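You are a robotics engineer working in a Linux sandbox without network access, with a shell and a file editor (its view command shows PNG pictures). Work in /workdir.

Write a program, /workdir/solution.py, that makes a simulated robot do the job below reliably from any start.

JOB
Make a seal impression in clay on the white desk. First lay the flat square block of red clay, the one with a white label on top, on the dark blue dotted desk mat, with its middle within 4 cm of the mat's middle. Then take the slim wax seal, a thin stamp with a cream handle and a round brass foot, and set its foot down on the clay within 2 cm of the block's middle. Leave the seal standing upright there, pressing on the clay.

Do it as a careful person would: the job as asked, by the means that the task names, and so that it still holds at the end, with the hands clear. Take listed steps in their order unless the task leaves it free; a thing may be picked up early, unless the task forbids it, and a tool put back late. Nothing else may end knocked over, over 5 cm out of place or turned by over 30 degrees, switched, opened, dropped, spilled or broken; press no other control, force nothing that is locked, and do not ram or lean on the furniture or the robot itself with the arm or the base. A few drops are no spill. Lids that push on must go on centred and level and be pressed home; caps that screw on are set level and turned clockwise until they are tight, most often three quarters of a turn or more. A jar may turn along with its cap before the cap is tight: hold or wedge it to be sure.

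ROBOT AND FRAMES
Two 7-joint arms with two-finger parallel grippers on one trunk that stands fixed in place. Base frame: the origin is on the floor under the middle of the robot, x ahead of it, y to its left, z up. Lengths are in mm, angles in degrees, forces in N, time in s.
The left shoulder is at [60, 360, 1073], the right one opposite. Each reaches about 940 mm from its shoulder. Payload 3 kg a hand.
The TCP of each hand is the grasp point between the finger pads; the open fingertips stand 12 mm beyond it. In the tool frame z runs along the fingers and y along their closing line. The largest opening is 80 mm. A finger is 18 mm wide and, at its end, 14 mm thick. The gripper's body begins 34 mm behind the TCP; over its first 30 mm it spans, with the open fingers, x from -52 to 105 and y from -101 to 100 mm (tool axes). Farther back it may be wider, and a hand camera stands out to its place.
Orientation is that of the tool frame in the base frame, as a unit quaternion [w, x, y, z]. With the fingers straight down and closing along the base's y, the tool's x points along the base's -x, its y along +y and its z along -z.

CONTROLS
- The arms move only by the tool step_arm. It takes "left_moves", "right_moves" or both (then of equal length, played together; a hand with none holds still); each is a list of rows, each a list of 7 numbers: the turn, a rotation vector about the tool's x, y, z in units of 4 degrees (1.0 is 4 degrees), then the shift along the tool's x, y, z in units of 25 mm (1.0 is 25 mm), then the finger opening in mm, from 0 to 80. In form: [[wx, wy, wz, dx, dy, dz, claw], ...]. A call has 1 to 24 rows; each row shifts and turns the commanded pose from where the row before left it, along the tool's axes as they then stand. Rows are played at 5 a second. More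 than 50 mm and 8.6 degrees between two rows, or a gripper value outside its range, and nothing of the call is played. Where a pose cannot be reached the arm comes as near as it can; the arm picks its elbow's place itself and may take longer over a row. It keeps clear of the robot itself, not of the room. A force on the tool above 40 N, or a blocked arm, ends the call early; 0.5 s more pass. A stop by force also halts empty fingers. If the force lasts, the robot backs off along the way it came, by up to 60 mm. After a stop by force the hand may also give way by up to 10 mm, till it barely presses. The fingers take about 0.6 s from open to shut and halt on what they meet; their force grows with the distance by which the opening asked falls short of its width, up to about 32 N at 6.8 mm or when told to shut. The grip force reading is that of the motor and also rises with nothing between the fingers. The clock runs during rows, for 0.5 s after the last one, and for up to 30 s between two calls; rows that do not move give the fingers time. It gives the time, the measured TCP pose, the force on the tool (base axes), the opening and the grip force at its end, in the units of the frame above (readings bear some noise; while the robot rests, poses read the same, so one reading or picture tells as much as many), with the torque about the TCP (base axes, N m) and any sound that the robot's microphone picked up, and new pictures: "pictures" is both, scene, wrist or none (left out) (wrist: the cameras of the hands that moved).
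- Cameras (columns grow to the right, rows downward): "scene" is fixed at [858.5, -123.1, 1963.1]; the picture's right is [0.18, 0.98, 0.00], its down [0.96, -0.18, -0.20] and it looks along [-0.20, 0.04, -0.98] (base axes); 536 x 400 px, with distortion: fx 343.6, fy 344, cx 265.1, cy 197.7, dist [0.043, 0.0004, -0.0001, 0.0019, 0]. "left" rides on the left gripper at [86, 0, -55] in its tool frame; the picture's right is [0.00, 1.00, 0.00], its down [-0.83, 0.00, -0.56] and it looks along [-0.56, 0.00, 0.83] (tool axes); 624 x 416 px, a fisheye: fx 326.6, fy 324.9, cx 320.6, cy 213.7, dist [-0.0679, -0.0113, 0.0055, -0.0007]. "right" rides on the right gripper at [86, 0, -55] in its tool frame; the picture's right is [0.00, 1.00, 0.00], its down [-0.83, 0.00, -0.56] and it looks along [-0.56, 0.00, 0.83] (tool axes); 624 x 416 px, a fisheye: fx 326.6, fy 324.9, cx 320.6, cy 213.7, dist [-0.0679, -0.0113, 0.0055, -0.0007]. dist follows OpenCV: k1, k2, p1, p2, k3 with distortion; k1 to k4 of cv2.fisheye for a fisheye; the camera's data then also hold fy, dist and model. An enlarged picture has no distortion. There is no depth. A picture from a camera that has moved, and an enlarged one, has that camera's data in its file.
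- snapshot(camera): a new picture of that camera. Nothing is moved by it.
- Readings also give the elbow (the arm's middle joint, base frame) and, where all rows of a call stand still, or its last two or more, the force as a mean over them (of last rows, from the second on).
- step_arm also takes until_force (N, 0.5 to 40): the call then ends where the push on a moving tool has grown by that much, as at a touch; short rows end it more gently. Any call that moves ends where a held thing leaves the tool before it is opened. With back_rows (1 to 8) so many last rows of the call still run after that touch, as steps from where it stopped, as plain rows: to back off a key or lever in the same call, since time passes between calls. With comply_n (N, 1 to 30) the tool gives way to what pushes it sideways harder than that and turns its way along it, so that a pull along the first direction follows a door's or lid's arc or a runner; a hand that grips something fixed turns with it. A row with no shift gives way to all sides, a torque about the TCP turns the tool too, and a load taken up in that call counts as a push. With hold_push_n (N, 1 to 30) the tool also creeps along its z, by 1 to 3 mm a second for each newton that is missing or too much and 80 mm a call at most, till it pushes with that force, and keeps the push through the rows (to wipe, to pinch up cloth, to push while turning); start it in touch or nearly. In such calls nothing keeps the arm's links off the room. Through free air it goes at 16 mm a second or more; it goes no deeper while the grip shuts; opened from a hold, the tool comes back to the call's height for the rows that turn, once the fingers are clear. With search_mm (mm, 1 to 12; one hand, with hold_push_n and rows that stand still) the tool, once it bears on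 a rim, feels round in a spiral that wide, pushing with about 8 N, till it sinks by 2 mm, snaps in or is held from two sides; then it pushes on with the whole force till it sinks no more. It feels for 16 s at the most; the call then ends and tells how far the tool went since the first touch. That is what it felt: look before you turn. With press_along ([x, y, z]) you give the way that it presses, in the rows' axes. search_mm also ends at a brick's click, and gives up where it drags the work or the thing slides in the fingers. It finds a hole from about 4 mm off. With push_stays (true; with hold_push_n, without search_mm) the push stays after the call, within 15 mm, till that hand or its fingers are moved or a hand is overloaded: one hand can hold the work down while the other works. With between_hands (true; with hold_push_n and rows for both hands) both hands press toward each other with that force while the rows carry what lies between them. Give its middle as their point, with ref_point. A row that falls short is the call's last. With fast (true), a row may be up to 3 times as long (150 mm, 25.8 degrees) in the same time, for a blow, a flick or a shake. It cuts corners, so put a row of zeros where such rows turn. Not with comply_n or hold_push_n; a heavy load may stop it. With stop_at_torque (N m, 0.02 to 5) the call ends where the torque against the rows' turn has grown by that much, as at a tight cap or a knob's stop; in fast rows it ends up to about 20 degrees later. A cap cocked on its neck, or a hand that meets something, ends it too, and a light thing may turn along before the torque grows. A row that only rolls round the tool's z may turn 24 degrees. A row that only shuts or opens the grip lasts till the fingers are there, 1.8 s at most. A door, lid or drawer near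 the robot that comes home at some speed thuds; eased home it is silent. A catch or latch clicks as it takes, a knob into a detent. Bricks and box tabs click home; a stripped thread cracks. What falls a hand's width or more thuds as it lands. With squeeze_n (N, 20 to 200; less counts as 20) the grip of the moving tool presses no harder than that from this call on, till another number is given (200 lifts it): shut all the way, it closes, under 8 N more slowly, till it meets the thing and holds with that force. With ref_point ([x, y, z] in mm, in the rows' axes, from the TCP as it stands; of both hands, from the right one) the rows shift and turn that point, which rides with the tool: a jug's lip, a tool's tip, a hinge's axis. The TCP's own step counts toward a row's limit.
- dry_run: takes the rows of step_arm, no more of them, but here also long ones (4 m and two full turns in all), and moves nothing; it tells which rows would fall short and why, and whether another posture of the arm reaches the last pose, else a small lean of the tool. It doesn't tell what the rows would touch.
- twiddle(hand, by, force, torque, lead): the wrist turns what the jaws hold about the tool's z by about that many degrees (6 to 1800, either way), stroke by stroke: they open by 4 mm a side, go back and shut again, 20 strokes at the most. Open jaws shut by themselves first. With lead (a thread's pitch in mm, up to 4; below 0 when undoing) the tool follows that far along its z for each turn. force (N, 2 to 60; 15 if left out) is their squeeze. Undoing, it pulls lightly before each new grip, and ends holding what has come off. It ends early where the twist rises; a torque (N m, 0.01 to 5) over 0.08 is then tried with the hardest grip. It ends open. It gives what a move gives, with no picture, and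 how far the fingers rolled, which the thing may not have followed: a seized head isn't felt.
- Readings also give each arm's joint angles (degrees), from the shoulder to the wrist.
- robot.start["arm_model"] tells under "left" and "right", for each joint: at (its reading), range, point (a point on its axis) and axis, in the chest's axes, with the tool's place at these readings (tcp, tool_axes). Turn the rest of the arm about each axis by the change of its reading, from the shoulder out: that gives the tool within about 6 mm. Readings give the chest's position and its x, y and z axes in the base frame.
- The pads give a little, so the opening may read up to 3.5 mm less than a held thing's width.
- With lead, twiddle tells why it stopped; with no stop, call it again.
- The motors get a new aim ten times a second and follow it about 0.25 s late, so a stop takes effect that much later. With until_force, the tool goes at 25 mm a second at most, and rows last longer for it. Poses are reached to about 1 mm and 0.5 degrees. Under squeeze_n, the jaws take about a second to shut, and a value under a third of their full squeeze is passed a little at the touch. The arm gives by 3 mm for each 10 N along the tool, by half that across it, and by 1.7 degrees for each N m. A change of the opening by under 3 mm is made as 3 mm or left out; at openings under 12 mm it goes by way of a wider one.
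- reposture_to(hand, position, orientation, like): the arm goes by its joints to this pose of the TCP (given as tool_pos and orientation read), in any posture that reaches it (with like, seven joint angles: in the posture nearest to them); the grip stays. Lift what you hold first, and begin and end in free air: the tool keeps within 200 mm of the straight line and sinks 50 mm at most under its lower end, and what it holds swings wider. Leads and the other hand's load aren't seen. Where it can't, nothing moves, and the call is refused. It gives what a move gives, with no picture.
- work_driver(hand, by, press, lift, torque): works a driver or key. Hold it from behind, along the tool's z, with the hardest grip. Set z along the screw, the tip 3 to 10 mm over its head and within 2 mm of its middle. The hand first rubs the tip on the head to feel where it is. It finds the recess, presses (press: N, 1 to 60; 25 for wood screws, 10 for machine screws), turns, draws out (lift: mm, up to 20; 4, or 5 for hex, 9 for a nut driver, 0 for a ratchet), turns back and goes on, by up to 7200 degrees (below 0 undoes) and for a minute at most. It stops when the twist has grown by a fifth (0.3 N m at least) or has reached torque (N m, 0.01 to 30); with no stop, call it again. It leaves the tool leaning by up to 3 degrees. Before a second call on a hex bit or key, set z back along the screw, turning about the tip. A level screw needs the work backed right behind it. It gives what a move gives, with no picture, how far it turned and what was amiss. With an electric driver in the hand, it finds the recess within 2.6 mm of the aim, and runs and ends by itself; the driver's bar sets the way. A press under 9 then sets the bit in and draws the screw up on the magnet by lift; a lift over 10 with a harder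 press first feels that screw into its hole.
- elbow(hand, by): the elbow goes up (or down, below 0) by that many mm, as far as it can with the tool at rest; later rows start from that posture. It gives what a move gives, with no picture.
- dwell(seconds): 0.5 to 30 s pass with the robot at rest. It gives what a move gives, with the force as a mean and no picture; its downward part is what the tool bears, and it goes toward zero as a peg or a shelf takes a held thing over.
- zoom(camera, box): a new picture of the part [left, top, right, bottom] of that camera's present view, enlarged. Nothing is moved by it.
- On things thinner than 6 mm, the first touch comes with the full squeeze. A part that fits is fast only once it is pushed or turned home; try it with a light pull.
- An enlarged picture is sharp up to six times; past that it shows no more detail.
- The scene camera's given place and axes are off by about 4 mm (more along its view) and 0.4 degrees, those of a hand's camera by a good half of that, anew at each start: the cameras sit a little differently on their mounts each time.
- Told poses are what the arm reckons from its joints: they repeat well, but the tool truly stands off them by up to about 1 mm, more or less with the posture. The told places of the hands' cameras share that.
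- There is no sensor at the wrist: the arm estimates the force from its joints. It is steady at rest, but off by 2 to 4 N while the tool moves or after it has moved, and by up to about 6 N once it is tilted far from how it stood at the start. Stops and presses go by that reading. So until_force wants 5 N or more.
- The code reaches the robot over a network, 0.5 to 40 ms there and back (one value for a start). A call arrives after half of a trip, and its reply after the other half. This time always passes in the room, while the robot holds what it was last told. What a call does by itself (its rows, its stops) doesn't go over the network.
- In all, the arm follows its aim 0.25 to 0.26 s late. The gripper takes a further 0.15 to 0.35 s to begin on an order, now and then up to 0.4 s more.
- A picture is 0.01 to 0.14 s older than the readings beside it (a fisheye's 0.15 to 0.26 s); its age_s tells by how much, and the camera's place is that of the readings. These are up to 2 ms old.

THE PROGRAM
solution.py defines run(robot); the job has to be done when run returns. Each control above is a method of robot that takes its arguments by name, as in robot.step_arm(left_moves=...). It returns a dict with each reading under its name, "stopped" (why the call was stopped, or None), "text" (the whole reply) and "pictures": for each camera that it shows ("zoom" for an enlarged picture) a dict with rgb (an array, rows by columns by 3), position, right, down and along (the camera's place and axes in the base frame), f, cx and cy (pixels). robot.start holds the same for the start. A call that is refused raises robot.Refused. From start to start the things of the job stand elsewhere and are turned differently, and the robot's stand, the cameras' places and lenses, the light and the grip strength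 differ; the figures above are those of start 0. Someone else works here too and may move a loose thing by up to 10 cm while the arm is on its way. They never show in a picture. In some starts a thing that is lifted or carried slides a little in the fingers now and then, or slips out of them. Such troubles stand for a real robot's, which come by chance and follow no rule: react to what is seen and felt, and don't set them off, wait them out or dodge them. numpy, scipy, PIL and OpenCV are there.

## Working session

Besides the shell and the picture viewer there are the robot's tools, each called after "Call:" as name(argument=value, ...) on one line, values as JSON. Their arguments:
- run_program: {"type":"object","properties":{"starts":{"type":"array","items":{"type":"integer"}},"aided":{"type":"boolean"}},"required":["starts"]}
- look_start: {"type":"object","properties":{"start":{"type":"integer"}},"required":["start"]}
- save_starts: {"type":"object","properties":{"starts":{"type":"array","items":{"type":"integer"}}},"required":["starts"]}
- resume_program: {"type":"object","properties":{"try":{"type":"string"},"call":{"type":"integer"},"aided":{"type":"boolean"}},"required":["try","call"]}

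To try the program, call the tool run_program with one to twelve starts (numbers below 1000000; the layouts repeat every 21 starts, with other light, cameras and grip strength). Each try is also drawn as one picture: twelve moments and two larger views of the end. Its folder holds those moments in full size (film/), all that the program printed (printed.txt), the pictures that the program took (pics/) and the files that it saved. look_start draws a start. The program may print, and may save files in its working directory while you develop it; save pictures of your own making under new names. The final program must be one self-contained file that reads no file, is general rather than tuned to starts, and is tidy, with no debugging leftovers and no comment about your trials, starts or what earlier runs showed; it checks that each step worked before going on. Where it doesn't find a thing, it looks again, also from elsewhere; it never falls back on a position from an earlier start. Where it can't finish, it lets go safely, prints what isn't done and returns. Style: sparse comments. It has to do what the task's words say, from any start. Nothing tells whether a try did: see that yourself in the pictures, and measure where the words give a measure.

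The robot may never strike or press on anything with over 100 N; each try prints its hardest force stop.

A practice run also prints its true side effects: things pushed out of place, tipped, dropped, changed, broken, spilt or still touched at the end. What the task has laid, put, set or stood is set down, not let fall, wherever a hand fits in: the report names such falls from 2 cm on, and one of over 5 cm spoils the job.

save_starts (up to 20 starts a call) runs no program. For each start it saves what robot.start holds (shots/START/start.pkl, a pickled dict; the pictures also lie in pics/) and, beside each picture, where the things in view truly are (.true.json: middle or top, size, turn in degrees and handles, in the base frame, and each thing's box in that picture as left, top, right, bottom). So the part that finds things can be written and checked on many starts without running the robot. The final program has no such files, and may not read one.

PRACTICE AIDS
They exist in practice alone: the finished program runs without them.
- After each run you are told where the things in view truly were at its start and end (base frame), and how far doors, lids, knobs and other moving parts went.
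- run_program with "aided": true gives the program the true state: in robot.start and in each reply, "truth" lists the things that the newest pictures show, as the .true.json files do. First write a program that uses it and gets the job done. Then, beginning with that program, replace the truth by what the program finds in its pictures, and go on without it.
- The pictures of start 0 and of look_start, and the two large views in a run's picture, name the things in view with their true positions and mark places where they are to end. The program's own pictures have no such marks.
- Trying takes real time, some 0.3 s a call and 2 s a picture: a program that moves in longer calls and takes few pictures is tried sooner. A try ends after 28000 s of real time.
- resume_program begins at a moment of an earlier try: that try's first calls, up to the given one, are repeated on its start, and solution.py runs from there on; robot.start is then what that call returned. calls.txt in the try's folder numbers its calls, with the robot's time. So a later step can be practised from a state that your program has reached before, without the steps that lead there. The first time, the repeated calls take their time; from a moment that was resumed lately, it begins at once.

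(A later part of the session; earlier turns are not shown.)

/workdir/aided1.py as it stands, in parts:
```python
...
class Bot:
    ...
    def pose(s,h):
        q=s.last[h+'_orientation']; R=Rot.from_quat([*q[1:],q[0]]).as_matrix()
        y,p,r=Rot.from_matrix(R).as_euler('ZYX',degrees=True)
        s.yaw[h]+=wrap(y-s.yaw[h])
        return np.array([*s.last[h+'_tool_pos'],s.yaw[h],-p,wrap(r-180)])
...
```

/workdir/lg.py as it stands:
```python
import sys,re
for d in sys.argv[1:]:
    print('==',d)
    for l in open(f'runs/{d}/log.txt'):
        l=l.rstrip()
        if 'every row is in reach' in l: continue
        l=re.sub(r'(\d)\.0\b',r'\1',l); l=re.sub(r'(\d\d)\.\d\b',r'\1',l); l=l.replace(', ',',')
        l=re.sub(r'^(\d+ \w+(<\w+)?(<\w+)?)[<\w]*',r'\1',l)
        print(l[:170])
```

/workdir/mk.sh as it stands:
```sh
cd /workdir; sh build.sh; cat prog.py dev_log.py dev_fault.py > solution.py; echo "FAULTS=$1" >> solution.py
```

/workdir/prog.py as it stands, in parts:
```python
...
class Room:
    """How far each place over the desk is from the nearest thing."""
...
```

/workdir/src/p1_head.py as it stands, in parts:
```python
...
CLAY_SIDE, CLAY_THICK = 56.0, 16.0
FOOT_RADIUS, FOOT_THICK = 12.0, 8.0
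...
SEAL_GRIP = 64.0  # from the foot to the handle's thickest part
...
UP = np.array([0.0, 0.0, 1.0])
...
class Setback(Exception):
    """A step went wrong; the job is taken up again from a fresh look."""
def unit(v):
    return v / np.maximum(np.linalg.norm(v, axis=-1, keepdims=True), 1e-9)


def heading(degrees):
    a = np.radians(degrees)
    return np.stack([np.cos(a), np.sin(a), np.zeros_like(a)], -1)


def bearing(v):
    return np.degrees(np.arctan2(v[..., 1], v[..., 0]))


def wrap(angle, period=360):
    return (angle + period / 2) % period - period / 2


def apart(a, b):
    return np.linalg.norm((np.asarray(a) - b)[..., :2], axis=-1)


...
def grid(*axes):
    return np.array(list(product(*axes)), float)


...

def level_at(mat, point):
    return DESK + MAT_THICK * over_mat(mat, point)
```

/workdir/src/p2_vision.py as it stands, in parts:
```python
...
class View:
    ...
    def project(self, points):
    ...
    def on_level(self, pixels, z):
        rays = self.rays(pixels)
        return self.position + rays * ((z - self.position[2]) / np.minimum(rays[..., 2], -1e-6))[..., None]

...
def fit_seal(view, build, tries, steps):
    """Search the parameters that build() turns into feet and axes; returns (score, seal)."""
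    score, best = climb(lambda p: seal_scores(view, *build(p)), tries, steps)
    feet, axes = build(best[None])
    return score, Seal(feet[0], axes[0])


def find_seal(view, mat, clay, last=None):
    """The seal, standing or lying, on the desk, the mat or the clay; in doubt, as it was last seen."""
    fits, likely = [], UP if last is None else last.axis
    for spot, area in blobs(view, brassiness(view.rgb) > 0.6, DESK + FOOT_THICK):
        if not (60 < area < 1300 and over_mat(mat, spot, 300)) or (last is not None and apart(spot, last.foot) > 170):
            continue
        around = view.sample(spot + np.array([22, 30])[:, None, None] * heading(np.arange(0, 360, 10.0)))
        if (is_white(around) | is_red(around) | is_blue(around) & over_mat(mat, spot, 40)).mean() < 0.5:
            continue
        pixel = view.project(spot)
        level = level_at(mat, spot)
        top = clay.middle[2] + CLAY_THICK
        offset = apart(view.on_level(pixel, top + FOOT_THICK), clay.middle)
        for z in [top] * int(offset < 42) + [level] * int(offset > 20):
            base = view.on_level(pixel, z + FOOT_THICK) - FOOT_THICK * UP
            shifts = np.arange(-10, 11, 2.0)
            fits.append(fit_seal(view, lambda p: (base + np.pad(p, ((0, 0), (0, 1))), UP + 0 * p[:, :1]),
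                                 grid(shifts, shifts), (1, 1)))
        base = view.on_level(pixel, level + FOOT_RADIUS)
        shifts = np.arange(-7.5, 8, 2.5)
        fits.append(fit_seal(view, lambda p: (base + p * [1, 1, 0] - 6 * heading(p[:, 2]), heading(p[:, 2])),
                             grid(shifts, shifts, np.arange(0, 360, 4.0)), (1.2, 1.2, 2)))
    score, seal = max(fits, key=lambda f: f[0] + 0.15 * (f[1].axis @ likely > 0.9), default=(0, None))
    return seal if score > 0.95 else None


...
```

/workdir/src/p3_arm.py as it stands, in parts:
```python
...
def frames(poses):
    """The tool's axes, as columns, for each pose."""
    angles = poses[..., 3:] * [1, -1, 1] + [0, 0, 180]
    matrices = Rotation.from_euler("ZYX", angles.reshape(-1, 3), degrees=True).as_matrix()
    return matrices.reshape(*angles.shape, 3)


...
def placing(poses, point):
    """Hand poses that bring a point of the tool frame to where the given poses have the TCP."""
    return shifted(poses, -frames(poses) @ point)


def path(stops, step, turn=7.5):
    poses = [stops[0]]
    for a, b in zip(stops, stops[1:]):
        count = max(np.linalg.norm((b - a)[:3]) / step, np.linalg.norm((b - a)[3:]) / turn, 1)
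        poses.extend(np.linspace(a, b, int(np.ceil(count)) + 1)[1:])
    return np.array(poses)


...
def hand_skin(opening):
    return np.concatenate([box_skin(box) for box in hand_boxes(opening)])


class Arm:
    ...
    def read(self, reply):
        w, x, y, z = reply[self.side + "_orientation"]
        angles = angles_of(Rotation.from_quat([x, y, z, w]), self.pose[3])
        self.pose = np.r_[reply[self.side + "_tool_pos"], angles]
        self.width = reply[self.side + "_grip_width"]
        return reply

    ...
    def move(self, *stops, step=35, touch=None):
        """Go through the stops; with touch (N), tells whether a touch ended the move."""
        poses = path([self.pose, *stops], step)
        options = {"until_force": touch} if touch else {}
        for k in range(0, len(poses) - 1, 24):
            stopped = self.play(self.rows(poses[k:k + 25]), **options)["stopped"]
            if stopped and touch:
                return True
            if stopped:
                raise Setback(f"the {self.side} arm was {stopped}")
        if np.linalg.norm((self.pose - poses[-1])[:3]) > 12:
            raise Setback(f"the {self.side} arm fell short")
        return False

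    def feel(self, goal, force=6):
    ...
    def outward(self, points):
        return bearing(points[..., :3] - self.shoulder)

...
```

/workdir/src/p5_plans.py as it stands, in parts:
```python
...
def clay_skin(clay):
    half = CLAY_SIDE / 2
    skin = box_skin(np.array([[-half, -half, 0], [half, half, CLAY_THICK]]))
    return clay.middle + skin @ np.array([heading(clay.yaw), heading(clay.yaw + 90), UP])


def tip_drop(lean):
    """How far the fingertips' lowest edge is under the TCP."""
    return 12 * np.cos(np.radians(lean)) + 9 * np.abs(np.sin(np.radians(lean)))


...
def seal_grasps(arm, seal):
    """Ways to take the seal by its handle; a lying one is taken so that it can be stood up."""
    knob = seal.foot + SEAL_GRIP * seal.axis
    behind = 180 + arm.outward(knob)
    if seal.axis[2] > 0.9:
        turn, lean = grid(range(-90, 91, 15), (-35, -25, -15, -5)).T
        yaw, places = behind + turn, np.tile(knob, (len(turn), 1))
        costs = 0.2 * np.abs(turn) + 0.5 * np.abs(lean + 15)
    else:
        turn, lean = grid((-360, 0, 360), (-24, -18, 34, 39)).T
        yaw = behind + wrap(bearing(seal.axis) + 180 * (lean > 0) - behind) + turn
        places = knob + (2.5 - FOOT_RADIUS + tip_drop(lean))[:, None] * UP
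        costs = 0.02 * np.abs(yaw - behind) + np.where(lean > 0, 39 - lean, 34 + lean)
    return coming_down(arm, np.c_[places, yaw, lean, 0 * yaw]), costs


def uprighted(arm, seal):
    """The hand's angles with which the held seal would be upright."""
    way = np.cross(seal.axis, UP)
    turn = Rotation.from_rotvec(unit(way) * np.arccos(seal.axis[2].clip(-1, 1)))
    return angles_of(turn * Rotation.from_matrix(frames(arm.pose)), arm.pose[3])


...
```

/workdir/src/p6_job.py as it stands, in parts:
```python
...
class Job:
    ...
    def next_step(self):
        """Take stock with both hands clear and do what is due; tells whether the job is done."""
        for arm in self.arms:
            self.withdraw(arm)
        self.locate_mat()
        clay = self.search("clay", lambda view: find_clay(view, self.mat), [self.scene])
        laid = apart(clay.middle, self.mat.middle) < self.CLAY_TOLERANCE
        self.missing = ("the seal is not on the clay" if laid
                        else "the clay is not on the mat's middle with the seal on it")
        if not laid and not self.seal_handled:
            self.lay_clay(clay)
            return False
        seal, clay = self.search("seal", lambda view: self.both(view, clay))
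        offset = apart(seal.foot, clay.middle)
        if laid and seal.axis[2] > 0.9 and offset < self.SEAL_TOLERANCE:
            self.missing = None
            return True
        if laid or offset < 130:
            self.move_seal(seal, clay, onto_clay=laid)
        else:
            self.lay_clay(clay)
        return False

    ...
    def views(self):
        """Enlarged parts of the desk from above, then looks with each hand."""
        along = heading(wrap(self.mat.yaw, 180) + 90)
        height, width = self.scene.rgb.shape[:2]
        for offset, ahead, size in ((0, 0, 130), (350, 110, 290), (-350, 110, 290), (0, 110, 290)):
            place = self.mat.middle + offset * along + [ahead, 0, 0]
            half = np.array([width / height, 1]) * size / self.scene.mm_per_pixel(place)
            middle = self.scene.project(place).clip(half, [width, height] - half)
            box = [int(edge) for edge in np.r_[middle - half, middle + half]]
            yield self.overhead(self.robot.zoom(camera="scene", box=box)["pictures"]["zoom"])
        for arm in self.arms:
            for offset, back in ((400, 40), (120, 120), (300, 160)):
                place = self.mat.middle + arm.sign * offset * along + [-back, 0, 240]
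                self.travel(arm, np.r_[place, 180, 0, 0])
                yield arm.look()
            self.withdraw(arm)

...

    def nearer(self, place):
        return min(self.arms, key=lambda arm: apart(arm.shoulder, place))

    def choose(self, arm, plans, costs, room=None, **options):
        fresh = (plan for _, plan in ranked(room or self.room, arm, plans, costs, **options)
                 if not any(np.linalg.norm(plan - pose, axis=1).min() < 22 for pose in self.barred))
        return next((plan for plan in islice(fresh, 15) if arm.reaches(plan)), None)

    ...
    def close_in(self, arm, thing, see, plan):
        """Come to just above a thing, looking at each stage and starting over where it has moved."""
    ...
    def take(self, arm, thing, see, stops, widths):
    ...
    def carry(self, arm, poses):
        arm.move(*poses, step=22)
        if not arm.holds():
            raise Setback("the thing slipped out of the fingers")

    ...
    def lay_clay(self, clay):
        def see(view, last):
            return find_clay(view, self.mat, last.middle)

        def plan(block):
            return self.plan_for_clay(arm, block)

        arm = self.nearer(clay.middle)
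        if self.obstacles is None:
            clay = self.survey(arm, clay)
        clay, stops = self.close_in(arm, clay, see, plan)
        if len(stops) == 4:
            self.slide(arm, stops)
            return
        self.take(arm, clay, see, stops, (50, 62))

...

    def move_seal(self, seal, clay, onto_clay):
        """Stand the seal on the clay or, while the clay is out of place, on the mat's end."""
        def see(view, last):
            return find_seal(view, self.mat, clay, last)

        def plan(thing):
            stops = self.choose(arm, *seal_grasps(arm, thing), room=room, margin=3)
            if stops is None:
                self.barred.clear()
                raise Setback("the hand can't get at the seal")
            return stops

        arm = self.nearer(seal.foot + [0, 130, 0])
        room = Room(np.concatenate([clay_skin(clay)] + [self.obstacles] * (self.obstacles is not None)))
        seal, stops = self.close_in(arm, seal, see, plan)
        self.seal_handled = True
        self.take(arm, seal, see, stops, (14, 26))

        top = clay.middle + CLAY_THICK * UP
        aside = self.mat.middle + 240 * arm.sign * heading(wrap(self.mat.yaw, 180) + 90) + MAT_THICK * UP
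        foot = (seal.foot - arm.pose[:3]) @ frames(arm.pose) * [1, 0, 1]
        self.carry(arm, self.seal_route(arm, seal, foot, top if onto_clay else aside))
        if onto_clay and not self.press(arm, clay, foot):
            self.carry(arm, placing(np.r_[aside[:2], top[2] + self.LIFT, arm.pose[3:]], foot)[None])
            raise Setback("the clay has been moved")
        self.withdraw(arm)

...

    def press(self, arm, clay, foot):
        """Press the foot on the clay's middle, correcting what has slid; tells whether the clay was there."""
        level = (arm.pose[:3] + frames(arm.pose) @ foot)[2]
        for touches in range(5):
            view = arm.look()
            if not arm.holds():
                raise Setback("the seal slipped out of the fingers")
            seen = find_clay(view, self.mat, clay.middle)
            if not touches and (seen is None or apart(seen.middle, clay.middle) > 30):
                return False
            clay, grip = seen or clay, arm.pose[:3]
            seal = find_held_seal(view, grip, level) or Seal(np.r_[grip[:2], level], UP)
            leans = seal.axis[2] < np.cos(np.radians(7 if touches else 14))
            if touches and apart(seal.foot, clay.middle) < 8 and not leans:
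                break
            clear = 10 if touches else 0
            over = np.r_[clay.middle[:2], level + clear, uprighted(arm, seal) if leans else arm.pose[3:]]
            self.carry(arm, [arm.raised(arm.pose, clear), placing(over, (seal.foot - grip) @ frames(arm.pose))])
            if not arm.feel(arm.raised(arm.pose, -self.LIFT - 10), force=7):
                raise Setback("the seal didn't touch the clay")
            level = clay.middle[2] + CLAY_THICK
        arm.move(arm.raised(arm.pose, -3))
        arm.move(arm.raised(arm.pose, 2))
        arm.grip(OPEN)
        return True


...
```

```bash
cd /workdir; python lg.py 016_start1 | sed -n '/views<search/,$p' | grep -v "^[0-9]* look" | sed 's/ F \[[^]]*\]//; s/clay\[[^ ]* //' | head -90; python lg.py 016_start5 | sed -n '/injected/,$p' | grep -v "^[0-9]* look" | sed 's/ F \[[^]]*\]//; s/clay\[[^ ]* //'| head -64
```

```text
39 views<search zoom wax [774,330,762]y112.0t90
    find_clay [[679,-74,753],-0.2] 0
    find_seal None 0
40 views<search zoom wax [774,330,762]y112.0t90
    find_clay [[681,-71,753],1.2] 0.1
    find_seal [[813,349,762],[-0.9,-0.4,0]] 0.2
    choose 12 ([754,325,767,22,39,0],[754,325,767,22,39,0],169) 0.7
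42 move<travel<close_in 81 l [700,327,868] [22,38,0] w 79  wax [774,330,762]y112.0t90
    find_seal [[808,348,762],[-0.9,-0.4,0]] 0.2
    choose 4 ([763,248,868,77,38,0.2],[763,248,868,77,38,0.2],140) 0.7
45 move<true_camera<close_in 85 l [762,247,868] [77,38,0.1] w 79  wax [774,330,762]y112.0t90
    find_seal [[809,346,762],[-0.9,-0.4,0]] 0.2
    choose 12 ([752,322,767,23,39,0],[752,322,767,23,39,0],169) 0.5
48 move<travel<close_in 89 l [697,326,866] [23,38,-0] w 79  wax [774,330,762]y112.0t90
49 move<close_in<move_seal 90 l [743,323,805] [24,39,-0.4] w 79  wax [774,330,762]y112.0t90
    find_seal [[812,348,762],[-0.9,-0.4,0]] 0.2
51 move<take<move_seal 92 l [743,322,805] [23,39,0.6] w 79  wax [774,330,762]y112.0t90
52 move<feel<take 95 l [753,322,767] [23,39,-0.3] w 79  wax [774,330,762]y112.0t90
    find_seal [[814,347,762],[-0.9,-0.4,0]] 0.2
54 grip<take<move_seal 99 l [754,322,767] [23,38,-0.3] w 19  wax [774,330,762]y112.0t90
    choose 7 ([753,287,793,35,30,-0.3],[676,-68,848,145,-51,-0.2],99) 0.5
56 move<carry<move_seal 105 l [715,60,845] [144,-51,-0.6] w 19  wax [720,57,823]y-53.0t1
57 move<carry<move_seal 107 l [675,-67,848] [144,-51,-0.6] w 19  wax [679,-71,827]y-53.0t1
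    find_clay None 0.1
59 move<carry<move_seal 111 l [675,164,847] [144,-51,-0.5] w 19  wax [680,161,826]y-53.0t1
PRINT Setback: the clay has been moved
60 move<feel<withdraw 113 l [676,164,820] [144,-51,-0.6] w 19  wax [681,162,799]y-53.0t1
PRINT Setback: the left arm fell short
61 move<feel<withdraw 114 l [676,164,814] [145,-51,0.3] w 19 stopped in row 4 (left hand): the force on the tool changed by as much clay[680,-78,761]y90.
62 move<feel<withdraw 115 l [676,165,814] [145,-51,0.3] w 19 stopped in row 2 (left hand): the force on the tool changed by as much clay[680,-78,761]y9
63 grip<withdraw 117 l [676,165,814] [145,-51,0.3] w 79  wax [680,162,793]y-53.0t0
64 move<withdraw 118 l [675,165,856] [145,-51,0.2] w 79  wax [680,162,793]y-53.0t0
65 move<travel<withdraw 122 l [461,379,991] [145,0.1,-0.3] w 79  wax [680,162,793]y-53.0t0
66 locate_mat snapshot wax [680,162,793]y-53.0t0
    find_mat [[682,-72,750],-0.3] 0.2
    find_clay [[680,-73,753],0.5] 0.1
67 views<search zoom wax [680,162,793]y-53.0t0
    find_clay [[679,-74,753],-0.1] 0
    find_seal None 0
68 views<search zoom wax [680,162,793]y-53.0t0
    find_clay [[680,-70,753],2.6] 0.1
    find_seal [[679,164,753],[0,0,1]] 0.2
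    choose 52 ([679,164,817,162,-15,0],[679,164,817,162,-15,0],136) 0.8
70 move<travel<close_in 125 l [626,180,916] [162,-14,0] w 79  wax [680,162,793]y-53.0t0
    find_seal [[677,165,753],[0,0,1]] 0.2
    choose 52 ([677,165,817,162,-15,0],[677,165,817,162,-15,0],136) 0.6
73 move<close_in<move_seal 128 l [667,167,855] [162,-14,0.1] w 79  wax [680,162,793]y-53.0t0
    find_seal [[677,165,753],[0,0,1]] 0.2
75 move<take<move_seal 130 l [668,168,854] [162,-14,0] w 79  wax [680,162,793]y-53.0t0
76 move<feel<take 132 l [677,165,817] [162,-15,-0.1] w 79  wax [680,162,793]y-53.0t0
    find_seal [[677,165,753],[0,0,1]] 0.2
78 grip<take<move_seal 137 l [677,164,817] [162,-15,-0.1] w 20  wax [680,163,793]y-53.0t1
    choose 7 ([678,121,833,151,-15,-0.1],[681,-70,849,145,-15,-0.1],158) 0.6
80 move<carry<move_seal 141 l [680,-70,848] [145,-15,0.2] w 20  wax [683,-73,825]y-70.0t1
    find_clay [[679,-75,753],0] 0.1
    find_held_seal [[679,-70,784],[0,0,1]] 0
82 move<carry<press 143 l [680,-74,849] [145,-15,0.3] w 20  wax [682,-77,826]y-70.0t1
83 move<feel<press 145 l [681,-75,832] [145,-15,0.3] w 20 stopped in row 6 (left hand): the force on the tool changed by as much clay[680,-78,761]y90.0
84 move<feel<press 146 l [680,-75,832] [145,-15,0.4] w 20 stopped in row 2 (left hand): the force on the tool changed by as much clay[680,-78,761]y90.0
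    find_clay [[678,-74,753],0.2] 0
    find_held_seal [[679,-73,769],[0,-0,1]] 0
86 move<press<move_seal 148 l [680,-75,832] [145,-15,0.2] w 20  wax [683,-78,809]y-70.0t0
87 move<press<move_seal 148 l [680,-75,832] [145,-15,0.2] w 20  wax [682,-78,809]y-70.0t0
88 grip<press<move_seal 150 l [680,-75,831] [145,-15,0.1] w 79  wax [682,-78,809]y-70.0t0
89 move<withdraw<move_seal 152 l [680,-74,873] [145,-15,0.1] w 79  wax [682,-78,809]y-70.0t0
90 move<travel<withdraw 156 l [462,380,991] [145,0.1,-0.1] w 79  wax [682,-78,809]y-70.0t0
91 locate_mat snapshot wax [682,-78,809]y-70.0t0
    find_mat [[682,-72,750],-0.3] 0.2
    find_clay [[680,-73,753],0.6] 0.1
92 views<search zoom wax [682,-78,809]y-70.0t0
    find_clay [[679,-74,753],-0.1] 0.1
    find_seal [[682,-74,769],[0,0,1]] 0.2
PRINT Done: the seal stands on the clay.
PRINT fault injected
86 move<travel<withdraw 148 l [460,379,991] [139,-0.1,0.2] w 80  wax [609,-87,773]y72.0t103
87 locate_mat snapshot wax [609,-87,773]y72.0t103
    find_mat [[635,-121,750],0] 0.2
    find_clay [[637,-117,753],5.3] 0.2
88 views<search zoom wax [609,-87,773]y72.0t103
    find_clay [[638,-117,753],5.1] 0
    find_seal [[629,-111,765],[-0.5,0.8,0]] 0.2
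    choose 12 ([595,-58,770,-57,39,-0],[595,-58,770,-57,39,-0],38) 0.8
90 move<travel<close_in 154 l [538,35,886] [331,32,0.2] w 80  wax [609,-87,773]y72.0t103
91 move<travel<close_in 155 l [551,-24,868] [302,38,0.2] w 80  wax [609,-87,773]y72.0t103
    find_seal [[637,-125,765],[-0.6,0.8,0]] 0.4
    choose 12 ([597,-75,770,-51,39,-0],[597,-75,770,-51,39,-0],28) 1.5
94 move<travel<close_in 158 l [554,-41,870] [308,38,-0.3] w 80  wax [609,-87,773]y72.0t103
95 move<close_in<move_seal 160 l [590,-68,809] [308,38,-0.1] w 80  wax [609,-87,773]y72.0t103
    find_seal [[633,-124,765],[-0.6,0.8,0]] 0.5
97 move<take<move_seal 162 l [586,-67,808] [308,38,-0.1] w 80  wax [609,-87,773]y72.0t103
98 move<feel<take 164 l [594,-73,770] [308,39,0.3] w 80  wax [609,-87,773]y72.0t103
    find_seal [[634,-124,765],[-0.6,0.8,0]] 0.5
100 grip<take<move_seal 168 l [594,-73,770] [308,39,0.3] w 18  wax [607,-89,773]y77.0t103
    choose 7 ([593,-73,790,-51,39,0.3],[634,-111,849,140,-50,2.7],106) 0.4
102 move<carry<move_seal 173 l [637,-140,846] [87,-26,2.2] w 18  wax [639,-131,830]y105.0t38
103 move<carry<move_seal 176 l [635,-111,850] [140,-50,2.6] w 18  wax [634,-110,831]y155.0t13
    find_clay [[638,-124,753],4.2] 0
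    find_held_seal [[640,-113,785],[-0.1,0,1]] 0
105 move<carry<press 178 l [633,-121,849] [140,-50,2.6] w 18  wax [632,-120,830]y155.0t13
106 move<feel<press 180 l [633,-123,830] [140,-51,2.5] w 18 stopped in row 6 (left hand): the force on the tool changed by as much clay[635,-122,761]y-8
107 move<feel<press 181 l [633,-121,830] [140,-50,3] w 18 stopped in row 2 (left hand): the force on the tool changed by as much clay[635,-122,761]y-85.
    find_clay None 0.1
    find_held_seal [[630,-121,769],[0,-0,1]] 0
109 move<carry<press 183 l [641,-125,840] [140,-50,2.9] w 18  wax [640,-124,821]y154.0t14
110 move<feel<press 185 l [642,-126,830] [140,-50,2.9] w 18 stopped in row 5 (left hand): the force on the tool changed by as much clay[635,-122,761]y-85
111 move<feel<press 186 l [641,-125,829] [140,-50,2.8] w 18 stopped in row 3 (left hand): the force on the tool changed by as much clay[635,-122,761]y-8
    find_clay None 0.1
    find_held_seal [[641,-125,769],[0,-0,1]] 0
113 move<press<move_seal 188 l [641,-125,829] [140,-50,2.9] w 18  wax [639,-124,811]y154.0t16
114 move<press<move_seal 188 l [642,-125,829] [140,-50,2.9] w 18  wax [639,-124,811]y154.0t16
115 grip<press<move_seal 190 l [641,-125,828] [140,-50,2.9] w 79  wax [699,-123,765]y8.0t90
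116 move<withdraw<move_seal 191 l [641,-124,870] [140,-50,2.9] w 79  wax [699,-123,765]y8.0t90
117 move<travel<withdraw 196 l [459,379,991] [140,-0,0.1] w 79  wax [699,-123,765]y8.0t90
118 locate_mat snapshot wax [699,-123,765]y8.0t90
    find_mat [[635,-121,750],-0.3] 0.3
    find_clay [[638,-117,753],3.4] 0.2
119 views<search zoom wax [699,-123,765]y8.0t90
    find_clay [[637,-117,753],4.9] 0
    find_seal [[696,-79,765],[0.1,-1,0]] 0.2
    choose 12 False 0
PRINT Setback: the hand can't get at the seal
120 locate_mat snapshot wax [699,-123,765]y8.0t90
    find_mat [[635,-121,750],-0.3] 0.2
    find_clay [[638,-117,753],3.3] 0.2
121 views<search zoom wax [699,-123,765]y8.0t90
    find_clay [[638,-116,753],5.1] 0
    find_seal [[697,-79,765],[0.1,-1,0]] 0.2
    choose 12 False 0
PRINT Setback: the hand can't get at the seal
122 locate_mat snapshot wax [699,-123,765]y8.0t90
    find_mat [[635,-121,750],-0.3] 0.2
    find_clay [[638,-117,753],3.4] 0.2
123 views<search zoom wax [699,-123,765]y8.0t90
    find_clay [[638,-116,753],5.1] 0
    find_seal [[697,-79,765],[0.1,-1,0]] 0.2
    choose 12 False 0
PRINT Setback: the hand can't get at the seal
```

```bash
cd /workdir; grep -n "^ *6[01]\b" runs/016_start1/calls.txt | cut -c1-500; grep "^6[01] " runs/016_start1/log.txt | cut -c1-300; head -3 runs/016_start1/calls.txt | cut -c1-300
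```

```text
60:60 113.2 s step_arm
61:61 114.5 s step_arm
60 move<feel<withdraw 113.2 l [676.0, 164.8, 820.5] [144.5, -51.2, -0.6] F [-0.3, -1.9, -3.4] w 19.4  clay[680.0, -78.0, 761.0]y90.0t0 wax [681.0, 162.0, 799.0]y-53.0t1 
61 move<feel<withdraw 114.5 l [676.2, 164.6, 814.7] [145.0, -51.2, 0.3] F [-0.4, -1.7, -3.0] w 19.4 stopped in row 4 (left hand): the force on the tool changed by as much clay[680.0, -78.0, 761.0]y90.0t0 wax [680.0, 161.0, 793.0]y-53.0t0 
1 3.0 s step_arm
2 6.4 s step_arm
3 10.1 s step_arm
```

```bash
cd /workdir; python - <<'E'
p='src/p2_vision.py'; s=open(p).read()
a=s.index("        pixel = view.project(spot)\n"); b=s.index("    score, seal = max(fits")
s=s[:a]+'''        pixel, level, top = view.project(spot), level_at(mat, spot), clay.middle[2] + CLAY_THICK
        offset = apart(view.on_level(pixel, top + FOOT_THICK), clay.middle)
        for z in [top] * int(offset < 42) + [level] * int(offset > 20):
            fits += [fit_standing(view, view.on_level(pixel, z + FOOT_THICK) - FOOT_THICK * UP),
                     fit_lying(view, view.on_level(pixel, z + FOOT_RADIUS), (z - level) / SEAL_GRIP)]
'''+s[b:]
s=s.replace('''def find_seal(view''','''def fit_standing(view, foot):
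    shifts = np.arange(-10, 11, 2.0)
    return fit_seal(view, lambda p: (foot + np.pad(p, ((0, 0), (0, 1))), UP + 0 * p[:, :1]),
                    grid(shifts, shifts), (1, 1))


def fit_lying(view, spot, slope):
    def build(p):
        axes = unit(heading(p[:, 2]) - slope * UP)
        return spot + p * [1, 1, 0] - 6 * axes, axes

    shifts = np.arange(-7.5, 8, 2.5)
    return fit_seal(view, build, grid(shifts, shifts, np.arange(0, 360, 4.0)), (1.2, 1.2, 2))


def find_seal(view''')
open(p,'w').write(s)

p='src/p3_arm.py'; s=open(p).read()
s=s.replace('''        if np.linalg.norm((self.pose - poses[-1])[:3]) > 12:
            raise Setback(f"the {self.side} arm fell short")
        return False
''','''        short = np.linalg.norm((self.pose - poses[-1])[:3]) > 12
        if short and not touch:
            raise Setback(f"the {self.side} arm fell short")
        return short
''').replace('"""Go through the stops; with touch (N), tells whether a touch ended the move."""','"""Go through the stops; with touch (N), tells whether the move ended early."""')
open(p,'w').write(s)

p='src/p5_plans.py'; s=open(p).read()
s=s.replace("(-24, -18, 34, 39)","(-24, -18, 39, 45)").replace('''        places = knob + (2.5 - FOOT_RADIUS + tip_drop(lean))[:, None] * UP
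        costs = 0.02 * np.abs(yaw - behind) + np.where(lean > 0, 39 - lean, 34 + lean)''','''        places = knob + (2.5 - FOOT_RADIUS + tip_drop(lean))[:, None] * UP
        costs = 0.02 * np.abs(yaw - behind) + np.where(lean > 0, 45 - lean, 28 + lean)''')
open(p,'w').write(s)

p='src/p6_job.py'; s=open(p).read()
a=s.index("    def move_seal(self"); b=s.index("    def press(self")
s=s[:a]+'''    def move_seal(self, seal, clay, laid):
        """Stand the seal on the clay or, if it lies or the clay is out of place, on the mat's end."""
        def see(view, last):
            return find_seal(view, self.mat, clay, last)

        def grasp(hand, thing):
            return self.choose(hand, *seal_grasps(hand, thing), room=room, margin=3)

        def plan(thing):
            stops = grasp(arm, thing)
            if stops is None:
                self.barred.clear()
                raise Setback("no hand can get at the seal")
            return stops

        room = Room(np.concatenate([clay_skin(clay)] + [self.obstacles] * (self.obstacles is not None)))
        near, far = self.by_distance(seal.foot + [0, 130, 0])
        arm = far if grasp(near, seal) is None else near
        seal, stops = self.close_in(arm, seal, see, plan)
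        self.seal_handled = True
        self.take(arm, seal, see, stops, (14, 26))

        foot = (seal.foot - arm.pose[:3]) @ frames(arm.pose) * [1, 0, 1]
        over = clay.middle + (CLAY_THICK + self.LIFT) * UP
        aside = np.r_[(self.mat.middle + 250 * lengthwise(self.mat))[:2], over[2]]
        if laid and seal.axis[2] > 0.9:
            self.carry_seal(arm, foot, seal.axis, self.LIFT, over)
            if self.press(arm, clay, foot):
                return
            self.carry_seal(arm, foot, UP, 0, aside)
        else:
            self.carry_seal(arm, foot, seal.axis, CLAY_THICK + self.LIFT * (seal.foot[2] < over[2] - 18), aside)

    def carry_seal(self, arm, foot, axis, lift, target):
        """Lift the foot, a point of the tool frame, and bring it to the target, turning the seal upright."""
        angles = uprighted(arm, axis)
        yaw = arm.outward(target) + (180 if angles[1] < 0 else arm.camera_ahead)
        start = arm.pose[:3] + frames(arm.pose) @ foot + lift * UP
        distance, back = apart(start, target), heading(bearing(start - target))
        low, high = (target + min(distance, d) * back for d in (170, 100))
        low[2] = start[2]
        turns, plans = np.array([0, 20, -20, 40, -40, 65, -65]), []
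        for turn in turns:
            final = np.r_[yaw + turn, angles[1:]]
            middle = final if distance > 170 else arm.pose[3:]
            stops = [np.r_[start, arm.pose[3:]], np.r_[low, middle], np.r_[high, middle], np.r_[target, final]]
            plans.append(placing(path(stops, 22), foot))
        route = self.choose(arm, plans, 0.2 * np.abs(turns), skin=hand_skin(20), margin=4)
        if route is None:
            raise Setback("there is no way to stand the seal up from this hold")
        self.carry(arm, route)

'''+s[b:]
s=s.replace("uprighted(arm, seal) if leans","uprighted(arm, seal.axis) if leans").replace("self.move_seal(seal, clay, onto_clay=laid)","self.move_seal(seal, clay, laid)")
s=s.replace('''    def nearer(self, place):
        return min(self.arms, key=lambda arm: apart(arm.shoulder, place))''','''    def by_distance(self, place):
        return sorted(self.arms, key=lambda arm: apart(arm.shoulder, place))''').replace("arm = self.nearer(clay.middle)","arm = self.by_distance(clay.middle)[0]")
s=s.replace("along = heading(wrap(self.mat.yaw, 180) + 90)","along = lengthwise(self.mat)")
s=s.replace("            self.carry_seal(arm, foot, seal.axis, CLAY_THICK + self.LIFT * (seal.foot[2] < over[2] - 18), aside)","            self.carry_seal(arm, foot, seal.axis, max(over[2] - seal.foot[2], 0) + FOOT_RADIUS * (1 - seal.axis[2]), aside)")
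open(p,'w').write(s)
p='src/p5_plans.py'; s=open(p).read()
s=s.replace('''def uprighted(arm, seal):
    """The hand's angles with which the held seal would be upright."""
    way = np.cross(seal.axis, UP)
    turn = Rotation.from_rotvec(unit(way) * np.arccos(seal.axis[2].clip(-1, 1)))''','''def uprighted(arm, axis):
    """The hand's angles with which this axis of the held thing would point up."""
    turn = Rotation.from_rotvec(unit(np.cross(axis, UP)) * np.arccos(axis[2].clip(-1, 1)))''')
open(p,'w').write(s)
p='src/p1_head.py'; s=open(p).read()
s=s.replace('''def level_at(''','''def lengthwise(mat):
    return heading(wrap(mat.yaw, 180) + 90)


def level_at(''')
open(p,'w').write(s)
E
sh mk.sh "{816:('shove_carry',70),583:('topple_end',90),825:('topple_end',0)}"; python -c "import solution"
```

```text
(no output)
```

Call:
run_program(starts=[1,5,9], aided=true)

```text
start 1: the program ran to its end; ended at 192 s after 116 calls; force stops 0; side effects: none; picture: runs/017_start1/film.png
truly, at the start (base frame, mm): clay block middle [917.0, -340.0, 758.0], turned 90.0 degrees; dotted desk mat middle [683.0, -75.0, 751.0], turned 180.0 degrees; wax seal middle [816.0, 348.0, 790.0], turned -174.0 degrees; note pad middle [670.0, -460.0, 774.0], turned 171.0 degrees; order pad middle [690.0, -468.0, 766.0], turned -176.0 degrees; spiral sketchbook middle [685.0, -470.0, 756.0], turned 177.0 degrees; staple box middle [920.0, -70.0, 794.0], turned 180.0 degrees; binder clip middle [983.0, 111.0, 756.0], turned -157.0 degrees; binder clip middle [985.0, 81.0, 756.0], turned 158.0 degrees; stapler arm middle [983.0, -16.0, 792.0], turned to -0.0 degrees (shut 0.0, open 6.0)
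truly, at the end (base frame, mm): clay block middle [682.0, -78.0, 761.0], turned 94.0 degrees; dotted desk mat middle [683.0, -75.0, 751.0], turned 180.0 degrees; wax seal middle [682.0, -78.0, 809.0], turned 148.0 degrees; note pad middle [670.0, -460.0, 774.0], turned 171.0 degrees; order pad middle [690.0, -468.0, 766.0], turned -176.0 degrees; spiral sketchbook middle [685.0, -470.0, 756.0], turned 177.0 degrees; spiral diary middle [680.0, -700.0, 775.0], turned 176.0 degrees; fineliner middle [689.0, -705.0, 791.0], turned -177.0 degrees; pen case lid middle [690.0, -719.0, 805.0], turned to -0.0 degrees (shut 0.0, open 110.0)
truly, parts that move: stapler arm turns from 0 (shut) to 6 (open) degrees: -0 at the start, -0 to -0 on the way, -0 at the end; pen case lid turns from 0 (shut) to 110 (open) degrees: -0 at the start, -0 to -0 on the way, -0 at the end; clip case lid turns from 0 (shut) to 110 (open) degrees: -0 at the start, -0 to -0 on the way, -0 at the end
Done: the seal stands on the clay.

start 5: the program ran to its end; ended at 160 s after 100 calls; force stops 0; side effects: none; picture: runs/017_start5/film.png
truly, at the start (base frame, mm): clay block middle [923.0, -395.0, 758.0], turned -85.0 degrees; dotted desk mat middle [633.0, -125.0, 751.0], turned 180.0 degrees; wax seal middle [583.0, 262.0, 790.0], turned -9.0 degrees; painted stone middle [185.0, -972.0, 769.0], turned 180.0 degrees; pen case lid middle [640.0, -770.0, 805.0], turned to -0.0 degrees (shut 0.0, open 110.0); spiral diary middle [630.0, -750.0, 775.0], turned 176.0 degrees; fineliner middle [639.0, -755.0, 791.0], turned -177.0 degrees; fineliner middle [640.0, -770.0, 791.0], turned -177.0 degrees; pen case middle [640.0, -770.0, 793.0], turned -177.0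 degrees; fineliner middle [640.0, -785.0, 791.0], turned -177.0 degrees; card folder middle [640.0, -750.0, 758.0], turned -178.0 degrees; sliding window middle [496.0, -1037.0, 1087.0], slid to 0.0 (shut 0.0, open 450.0); note pad middle [620.0, -510.0, 774.0], turned 171.0 degrees; spiral sketchbook middle [635.0, -520.0, 756.0], turned 177.0 degrees; order pad middle [640.0, -518.0, 766.0], turned -176.0 degrees
truly, at the end (base frame, mm): clay block middle [636.0, -125.0, 761.0], turned -85.0 degrees; dotted desk mat middle [633.0, -125.0, 751.0], turned 180.0 degrees; wax seal middle [631.0, 128.0, 793.0], turned -128.0 degrees; note pad middle [620.0, -510.0, 774.0], turned 171.0 degrees; order pad middle [640.0, -518.0, 766.0], turned -176.0 degrees; spiral sketchbook middle [635.0, -520.0, 756.0], turned 177.0 degrees; binder clip middle [933.0, 60.0, 756.0], turned -158.0 degrees; binder clip middle [935.0, 30.0, 756.0], turned 158.0 degrees; binder clip middle [938.0, 0.0, 756.0], turned 174.0 degrees; staple box middle [870.0, -120.0, 794.0], turned 180.0 degrees; stapler arm middle [933.0, -66.0, 792.0], turned to -0.0 degrees (shut 0.0, open 6.0); clip case lid middle [980.0, 35.0, 771.0], turned to -0.0 degrees (shut 0.0, open 110.0); clip case middle [980.0, 35.0, 759.0], turned -175.0 degrees; binder clip middle [983.0, 4.0, 756.0], turned -160.0 degrees; stapler middle [940.0, -65.0, 765.0], turned -84.0 degrees; clear organiser middle [950.0, -150.0, 817.0], turned 180.0 degrees
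truly, parts that move: pen case lid turns from 0 (shut) to 110 (open) degrees: -0 at the start, -0 to -0 on the way, -0 at the end; sliding window slides from 0 (shut) to 450 (open) mm: 0 at the start, 0 to 0 on the way, 0 at the end; stapler arm turns from 0 (shut) to 6 (open) degrees: -0 at the start, -0 to -0 on the way, -0 at the end; clip case lid turns from 0 (shut) to 110 (open) degrees: -0 at the start, -0 to -0 on the way, -0 at the end
Setback: the left arm fell short
Setback: the left arm fell short
Setback: the left arm fell short
Setback: the left arm fell short
Setback: the left arm fell short
Setback: the left arm fell short
Setback: the left arm fell short
Setback: the left arm fell short
Setback: the left arm fell short
Setback: the left arm fell short
Setback: the left arm fell short
The left hand is not clear: the left arm fell short
Not done: the seal is not on the clay

start 9: the program ran to its end; ended at 443 s after 337 calls; force stops 0; side effects: waxseal tipped; picture: runs/017_start9/film.png
truly, at the start (base frame, mm): clay block middle [840.0, -388.0, 758.0], turned 109.0 degrees; dotted desk mat middle [633.0, -125.0, 751.0], turned 180.0 degrees; wax seal middle [825.0, 261.0, 790.0], turned 122.0 degrees; note pad middle [620.0, -510.0, 774.0], turned 171.0 degrees; order pad middle [640.0, -518.0, 766.0], turned -176.0 degrees; spiral sketchbook middle [635.0, -520.0, 756.0], turned 177.0 degrees
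truly, at the end (base frame, mm): clay block middle [634.0, -126.0, 761.0], turned 108.0 degrees; dotted desk mat middle [633.0, -125.0, 751.0], turned 180.0 degrees; wax seal middle [675.0, -105.0, 773.0], turned 121.0 degrees; note pad middle [620.0, -510.0, 774.0], turned 171.0 degrees; order pad middle [640.0, -518.0, 766.0], turned -176.0 degrees; spiral sketchbook middle [635.0, -520.0, 756.0], turned 177.0 degrees
truly, parts that move: pen case lid turns from 0 (shut) to 110 (open) degrees: -0 at the start, -0 to -0 on the way, -0 at the end; stapler arm turns from 0 (shut) to 6 (open) degrees: -0 at the start, -0 to -0 on the way, -0 at the end; clip case lid turns from 0 (shut) to 110 (open) degrees: -0 at the start, -0 to -0 on the way, -0 at the end
Setback: there is no way to stand the seal up from this hold
Setback: there is no way to stand the seal up from this hold
Setback: there is no way to stand the seal up from this hold
Setback: there is no way to stand the seal up from this hold
Setback: there is no way to stand the seal up from this hold
Setback: there is no way to stand the seal up from this hold
Setback: there is no way to stand the seal up from this hold
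Setback: there is no way to stand the seal up from this hold
Setback: there is no way to stand the seal up from this hold
Setback: there is no way to stand the seal up from this hold
Setback: there is no way to stand the seal up from this hold
Setback: there is no way to stand the seal up from this hold
Not done: the seal is not on the clay
```

```bash
cd /workdir; python lg.py 017_start5 | sed -n '/injected/,$p' | grep -v "^[0-9]* look" | sed 's/clay\[[^ ]* //'| sed -n '18,40p'; python lg.py 017_start9 | sed -n '/injected/,$p' | grep -v "^[0-9]* look" | sed 's/ F \[[^]]*\]//; s/clay\[[^ ]* //'| head -40 | cut -c1-260; grep dry_run -c runs/017_start9/calls.txt; grep "reaches<" runs/017_start9/log.txt | grep -v "every row" | head -3
```

```text
79 move<feel<take 132 l [640,-65,772] [86,-24,-0] F [-1,-1.4,1] w 80  wax [636,-79,773]y9.0t103
    find_seal None 0
81 grip<take<move_seal 135 l [640,-65,772] [86,-24,0.1] F [-1.4,-2.1,0.8] w 17  wax [643,-79,774]y7.0t103
    choose 7 ([651,-57,800,76,-14,0.2],[632,130,847,-21,80,1.3],78) 0.4
83 move<carry<carry_seal 140 l [631,-4.2,855] [336,79,2.7] F [1,-1,3.6] w 17  wax [633,-7,841]y-128.0t6
84 move<carry<carry_seal 142 l [631,129,848] [337,79,2.7] F [1.5,-0.7,2.3] w 17  wax [633,127,834]y-128.0t6
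85 move<feel<withdraw 145 l [632,130,808] [336,79,3.1] F [1.9,-1,2.8] w 16 stopped in row 10 (left hand): the force on the tool changed by as muc clay[636,-125,761]y-85.0
86 move<feel<withdraw 146 l [631,130,807] [337,79,2.3] F [0,-1.1,2.8] w 16 stopped in row 2 (left hand): the force on the tool changed by as much clay[636,-125,761]y-85.0
87 grip<withdraw 148 l [631,130,807] [337,79,2.7] F [0.1,-1.2,3.3] w 80  wax [631,128,793]y-128.0t0
88 move<withdraw 149 l [631,130,850] [337,79,2.6] F [2.6,0.4,2.4] w 80  wax [631,128,793]y-128.0t0
89 move<travel<withdraw 150 l [631,131,850] [337,79,2.2] F [2.6,0.2,1.9] w 80  wax [631,128,793]y-128.0t0
PRINT Setback: the left arm fell short
90 move<withdraw 151 l [630,131,859] [337,80,2.8] F [0.9,-0.7,1.7] w 80  wax [631,128,793]y-128.0t0
PRINT Setback: the left arm fell short
91 move<withdraw 152 l [630,131,862] [336,80,2.9] F [0.9,1.5,3.5] w 80  wax [631,128,793]y-128.0t0
PRINT Setback: the left arm fell short
92 move<travel<withdraw 152 l [630,131,862] [337,80,2.4] F [0.9,1.3,3.3] w 80  wax [631,128,793]y-128.0t0
PRINT Setback: the left arm fell short
93 move<travel<withdraw 153 l [630,131,862] [336,80,2.9] F [0.9,1.3,3.3] w 80  wax [631,128,793]y-128.0t0
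PRINT Setback: the left arm fell short
94 move<travel<withdraw 154 l [630,131,862] [337,80,2.4] F [0.9,1.4,3.4] w 80  wax [631,128,793]y-128.0t0
PRINT Setback: the left arm fell short
95 move<travel<withdraw 155 l [630,131,862] [336,80,2.9] F [0.9,1.3,3.4] w 80  wax [631,128,793]y-128.0t0
PRINT fault injected
67 move<travel<withdraw 119 l [461,380,989] [139,-0.3,0.4] w 79  wax [676,-111,773]y121.0t103
68 locate_mat snapshot wax [676,-111,773]y121.0t103
    find_mat [[636,-125,750],-0.3] 0.2
    find_clay [[634,-123,753],17] 0.4
69 views<search zoom wax [676,-111,773]y121.0t103
    find_clay [[634,-121,753],17] 0.1
    find_seal [[638,-103,782],[1,-0.1,-0.2]] 0.4
    choose 12 False 0
    choose 12 ([700,-108,771,355,-18,0],[700,-108,771,355,-18,0],16) 0.9
71 move<travel<close_in 123 r [648,-128,871] [355,-18,-0.2] w 79  wax [676,-111,773]y121.0t103
    find_seal [[635,-107,782],[1,-0.1,-0.2]] 0.4
    choose 4 ([616,-123,871,275,-18,-0],[616,-123,871,275,-18,-0],91) 0.7
74 move<true_camera<close_in 128 r [616,-123,871] [274,-18,0.1] w 79  wax [676,-111,773]y121.0t103
    find_seal [[642,-90,765],[0.9,-0.3,0]] 0.4
    choose 12 ([697,-112,772,355,-24,0],[697,-112,772,355,-24,0],14) 0.8
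77 move<travel<close_in 133 r [645,-131,872] [356,-24,0.4] w 79  wax [676,-111,773]y121.0t103
78 move<close_in<move_seal 134 r [688,-116,810] [355,-24,-0.1] w 79  wax [676,-111,773]y121.0t103
    find_seal [[629,-105,782],[1,-0.1,-0.2]] 0.2
80 move<take<move_seal 136 r [682,-113,809] [355,-24,-0.1] w 79  wax [676,-111,773]y121.0t103
81 move<feel<take 138 r [691,-109,772] [355,-24,-0.1] w 79  wax [676,-111,773]y121.0t103
    find_seal None 0
83 grip<take<move_seal 142 r [691,-109,772] [355,-24,-0.1] w 17  wax [676,-109,773]y123.0t103
84 reaches<choose<choose right hand would fall short: row 14,15,16,17,18,19,20,21,22,23,24 (row 14: joint 5 at its end (1 is at the shoulder); short by 3 mm and 3 degrees
85 reaches<choose<choose right hand would fall short: row 18,19,20,21,22,23,24 (row 18: joint 1,5 at its end (1 is at the shoulder); short by 10 mm and 0 degrees; another
86 reaches<choose<choose right hand would fall short: row 19,20,21,22,23,24 (row 19: joint 1,5 at its end (1 is at the shoulder); short by 11 mm and 0 degrees; another po
87 reaches<choose<choose right hand would fall short: row 16,17,18,19,20,21,22,23,24 (row 16: joint 1,5 at its end (1 is at the shoulder); short by 19 mm and 1 degrees; a
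    choose 7 False 1.2
PRINT Setback: there is no way to stand the seal up from this hold
88 move<feel<withdraw 143 r [691,-109,772] [355,-24,-0.1] w 17 stopped in row 2 (right hand): the force on the tool changed by as muc clay[634,-126,761]y
89 move<feel<withdraw 144 r [691,-109,772] [355,-24,-0.1] w 17 stopped in row 2 (right hand): the force on the tool changed by as muc clay[634,-126,761]y1
90 grip<withdraw 145 r [691,-109,772] [355,-24,-0.1] w 79  wax [676,-109,773]y121.0t103
91 move<withdraw 147 r [690,-109,814] [355,-24,-0.1] w 79  wax [676,-109,773]y121.0t103
92 move<travel<withdraw 151 r [459,-380,988] [355,0.2,0.2] w 79  wax [676,-109,773]y121.0t103
93 locate_mat snapshot wax [676,-109,773]y121.0t103
    find_mat [[634,-125,750],0] 0.3
    find_clay [[634,-123,753],17] 0.4
94 views<search zoom wax [676,-109,773]y121.0t103
    find_clay [[634,-121,753],17] 0.1
    find_seal [[638,-102,782],[1,-0.1,-0.2]] 0.4
83
84 reaches<choose<choose<carry_seal<move_seal<move_seal right hand would fall short: row 14, 15, 16, 17, 18, 19, 20, 21, 22, 23, 24 (row 14: joint 5 at its end (1 is at the shoulder); short by 3.0 mm and 3.0 degrees; another posture of the arm reaches the 
85 reaches<choose<choose<carry_seal<move_seal<move_seal right hand would fall short: row 18, 19, 20, 21, 22, 23, 24 (row 18: joint 1, 5 at its end (1 is at the shoulder); short by 10.0 mm and 0.0 degrees; another posture of the arm reaches the last pose)
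86 reaches<choose<choose<carry_seal<move_seal<move_seal right hand would fall short: row 19, 20, 21, 22, 23, 24 (row 19: joint 1, 5 at its end (1 is at the shoulder); short by 11.0 mm and 0.0 degrees; another posture of the arm reaches the last pose)Traceback (most recent call last):
  File "/workdir/lg.py", line 9, in <module>
    print(l[:170])
    ~~~~~^^^^^^^^^
BrokenPipeError: [Errno 32] Broken pipe
```

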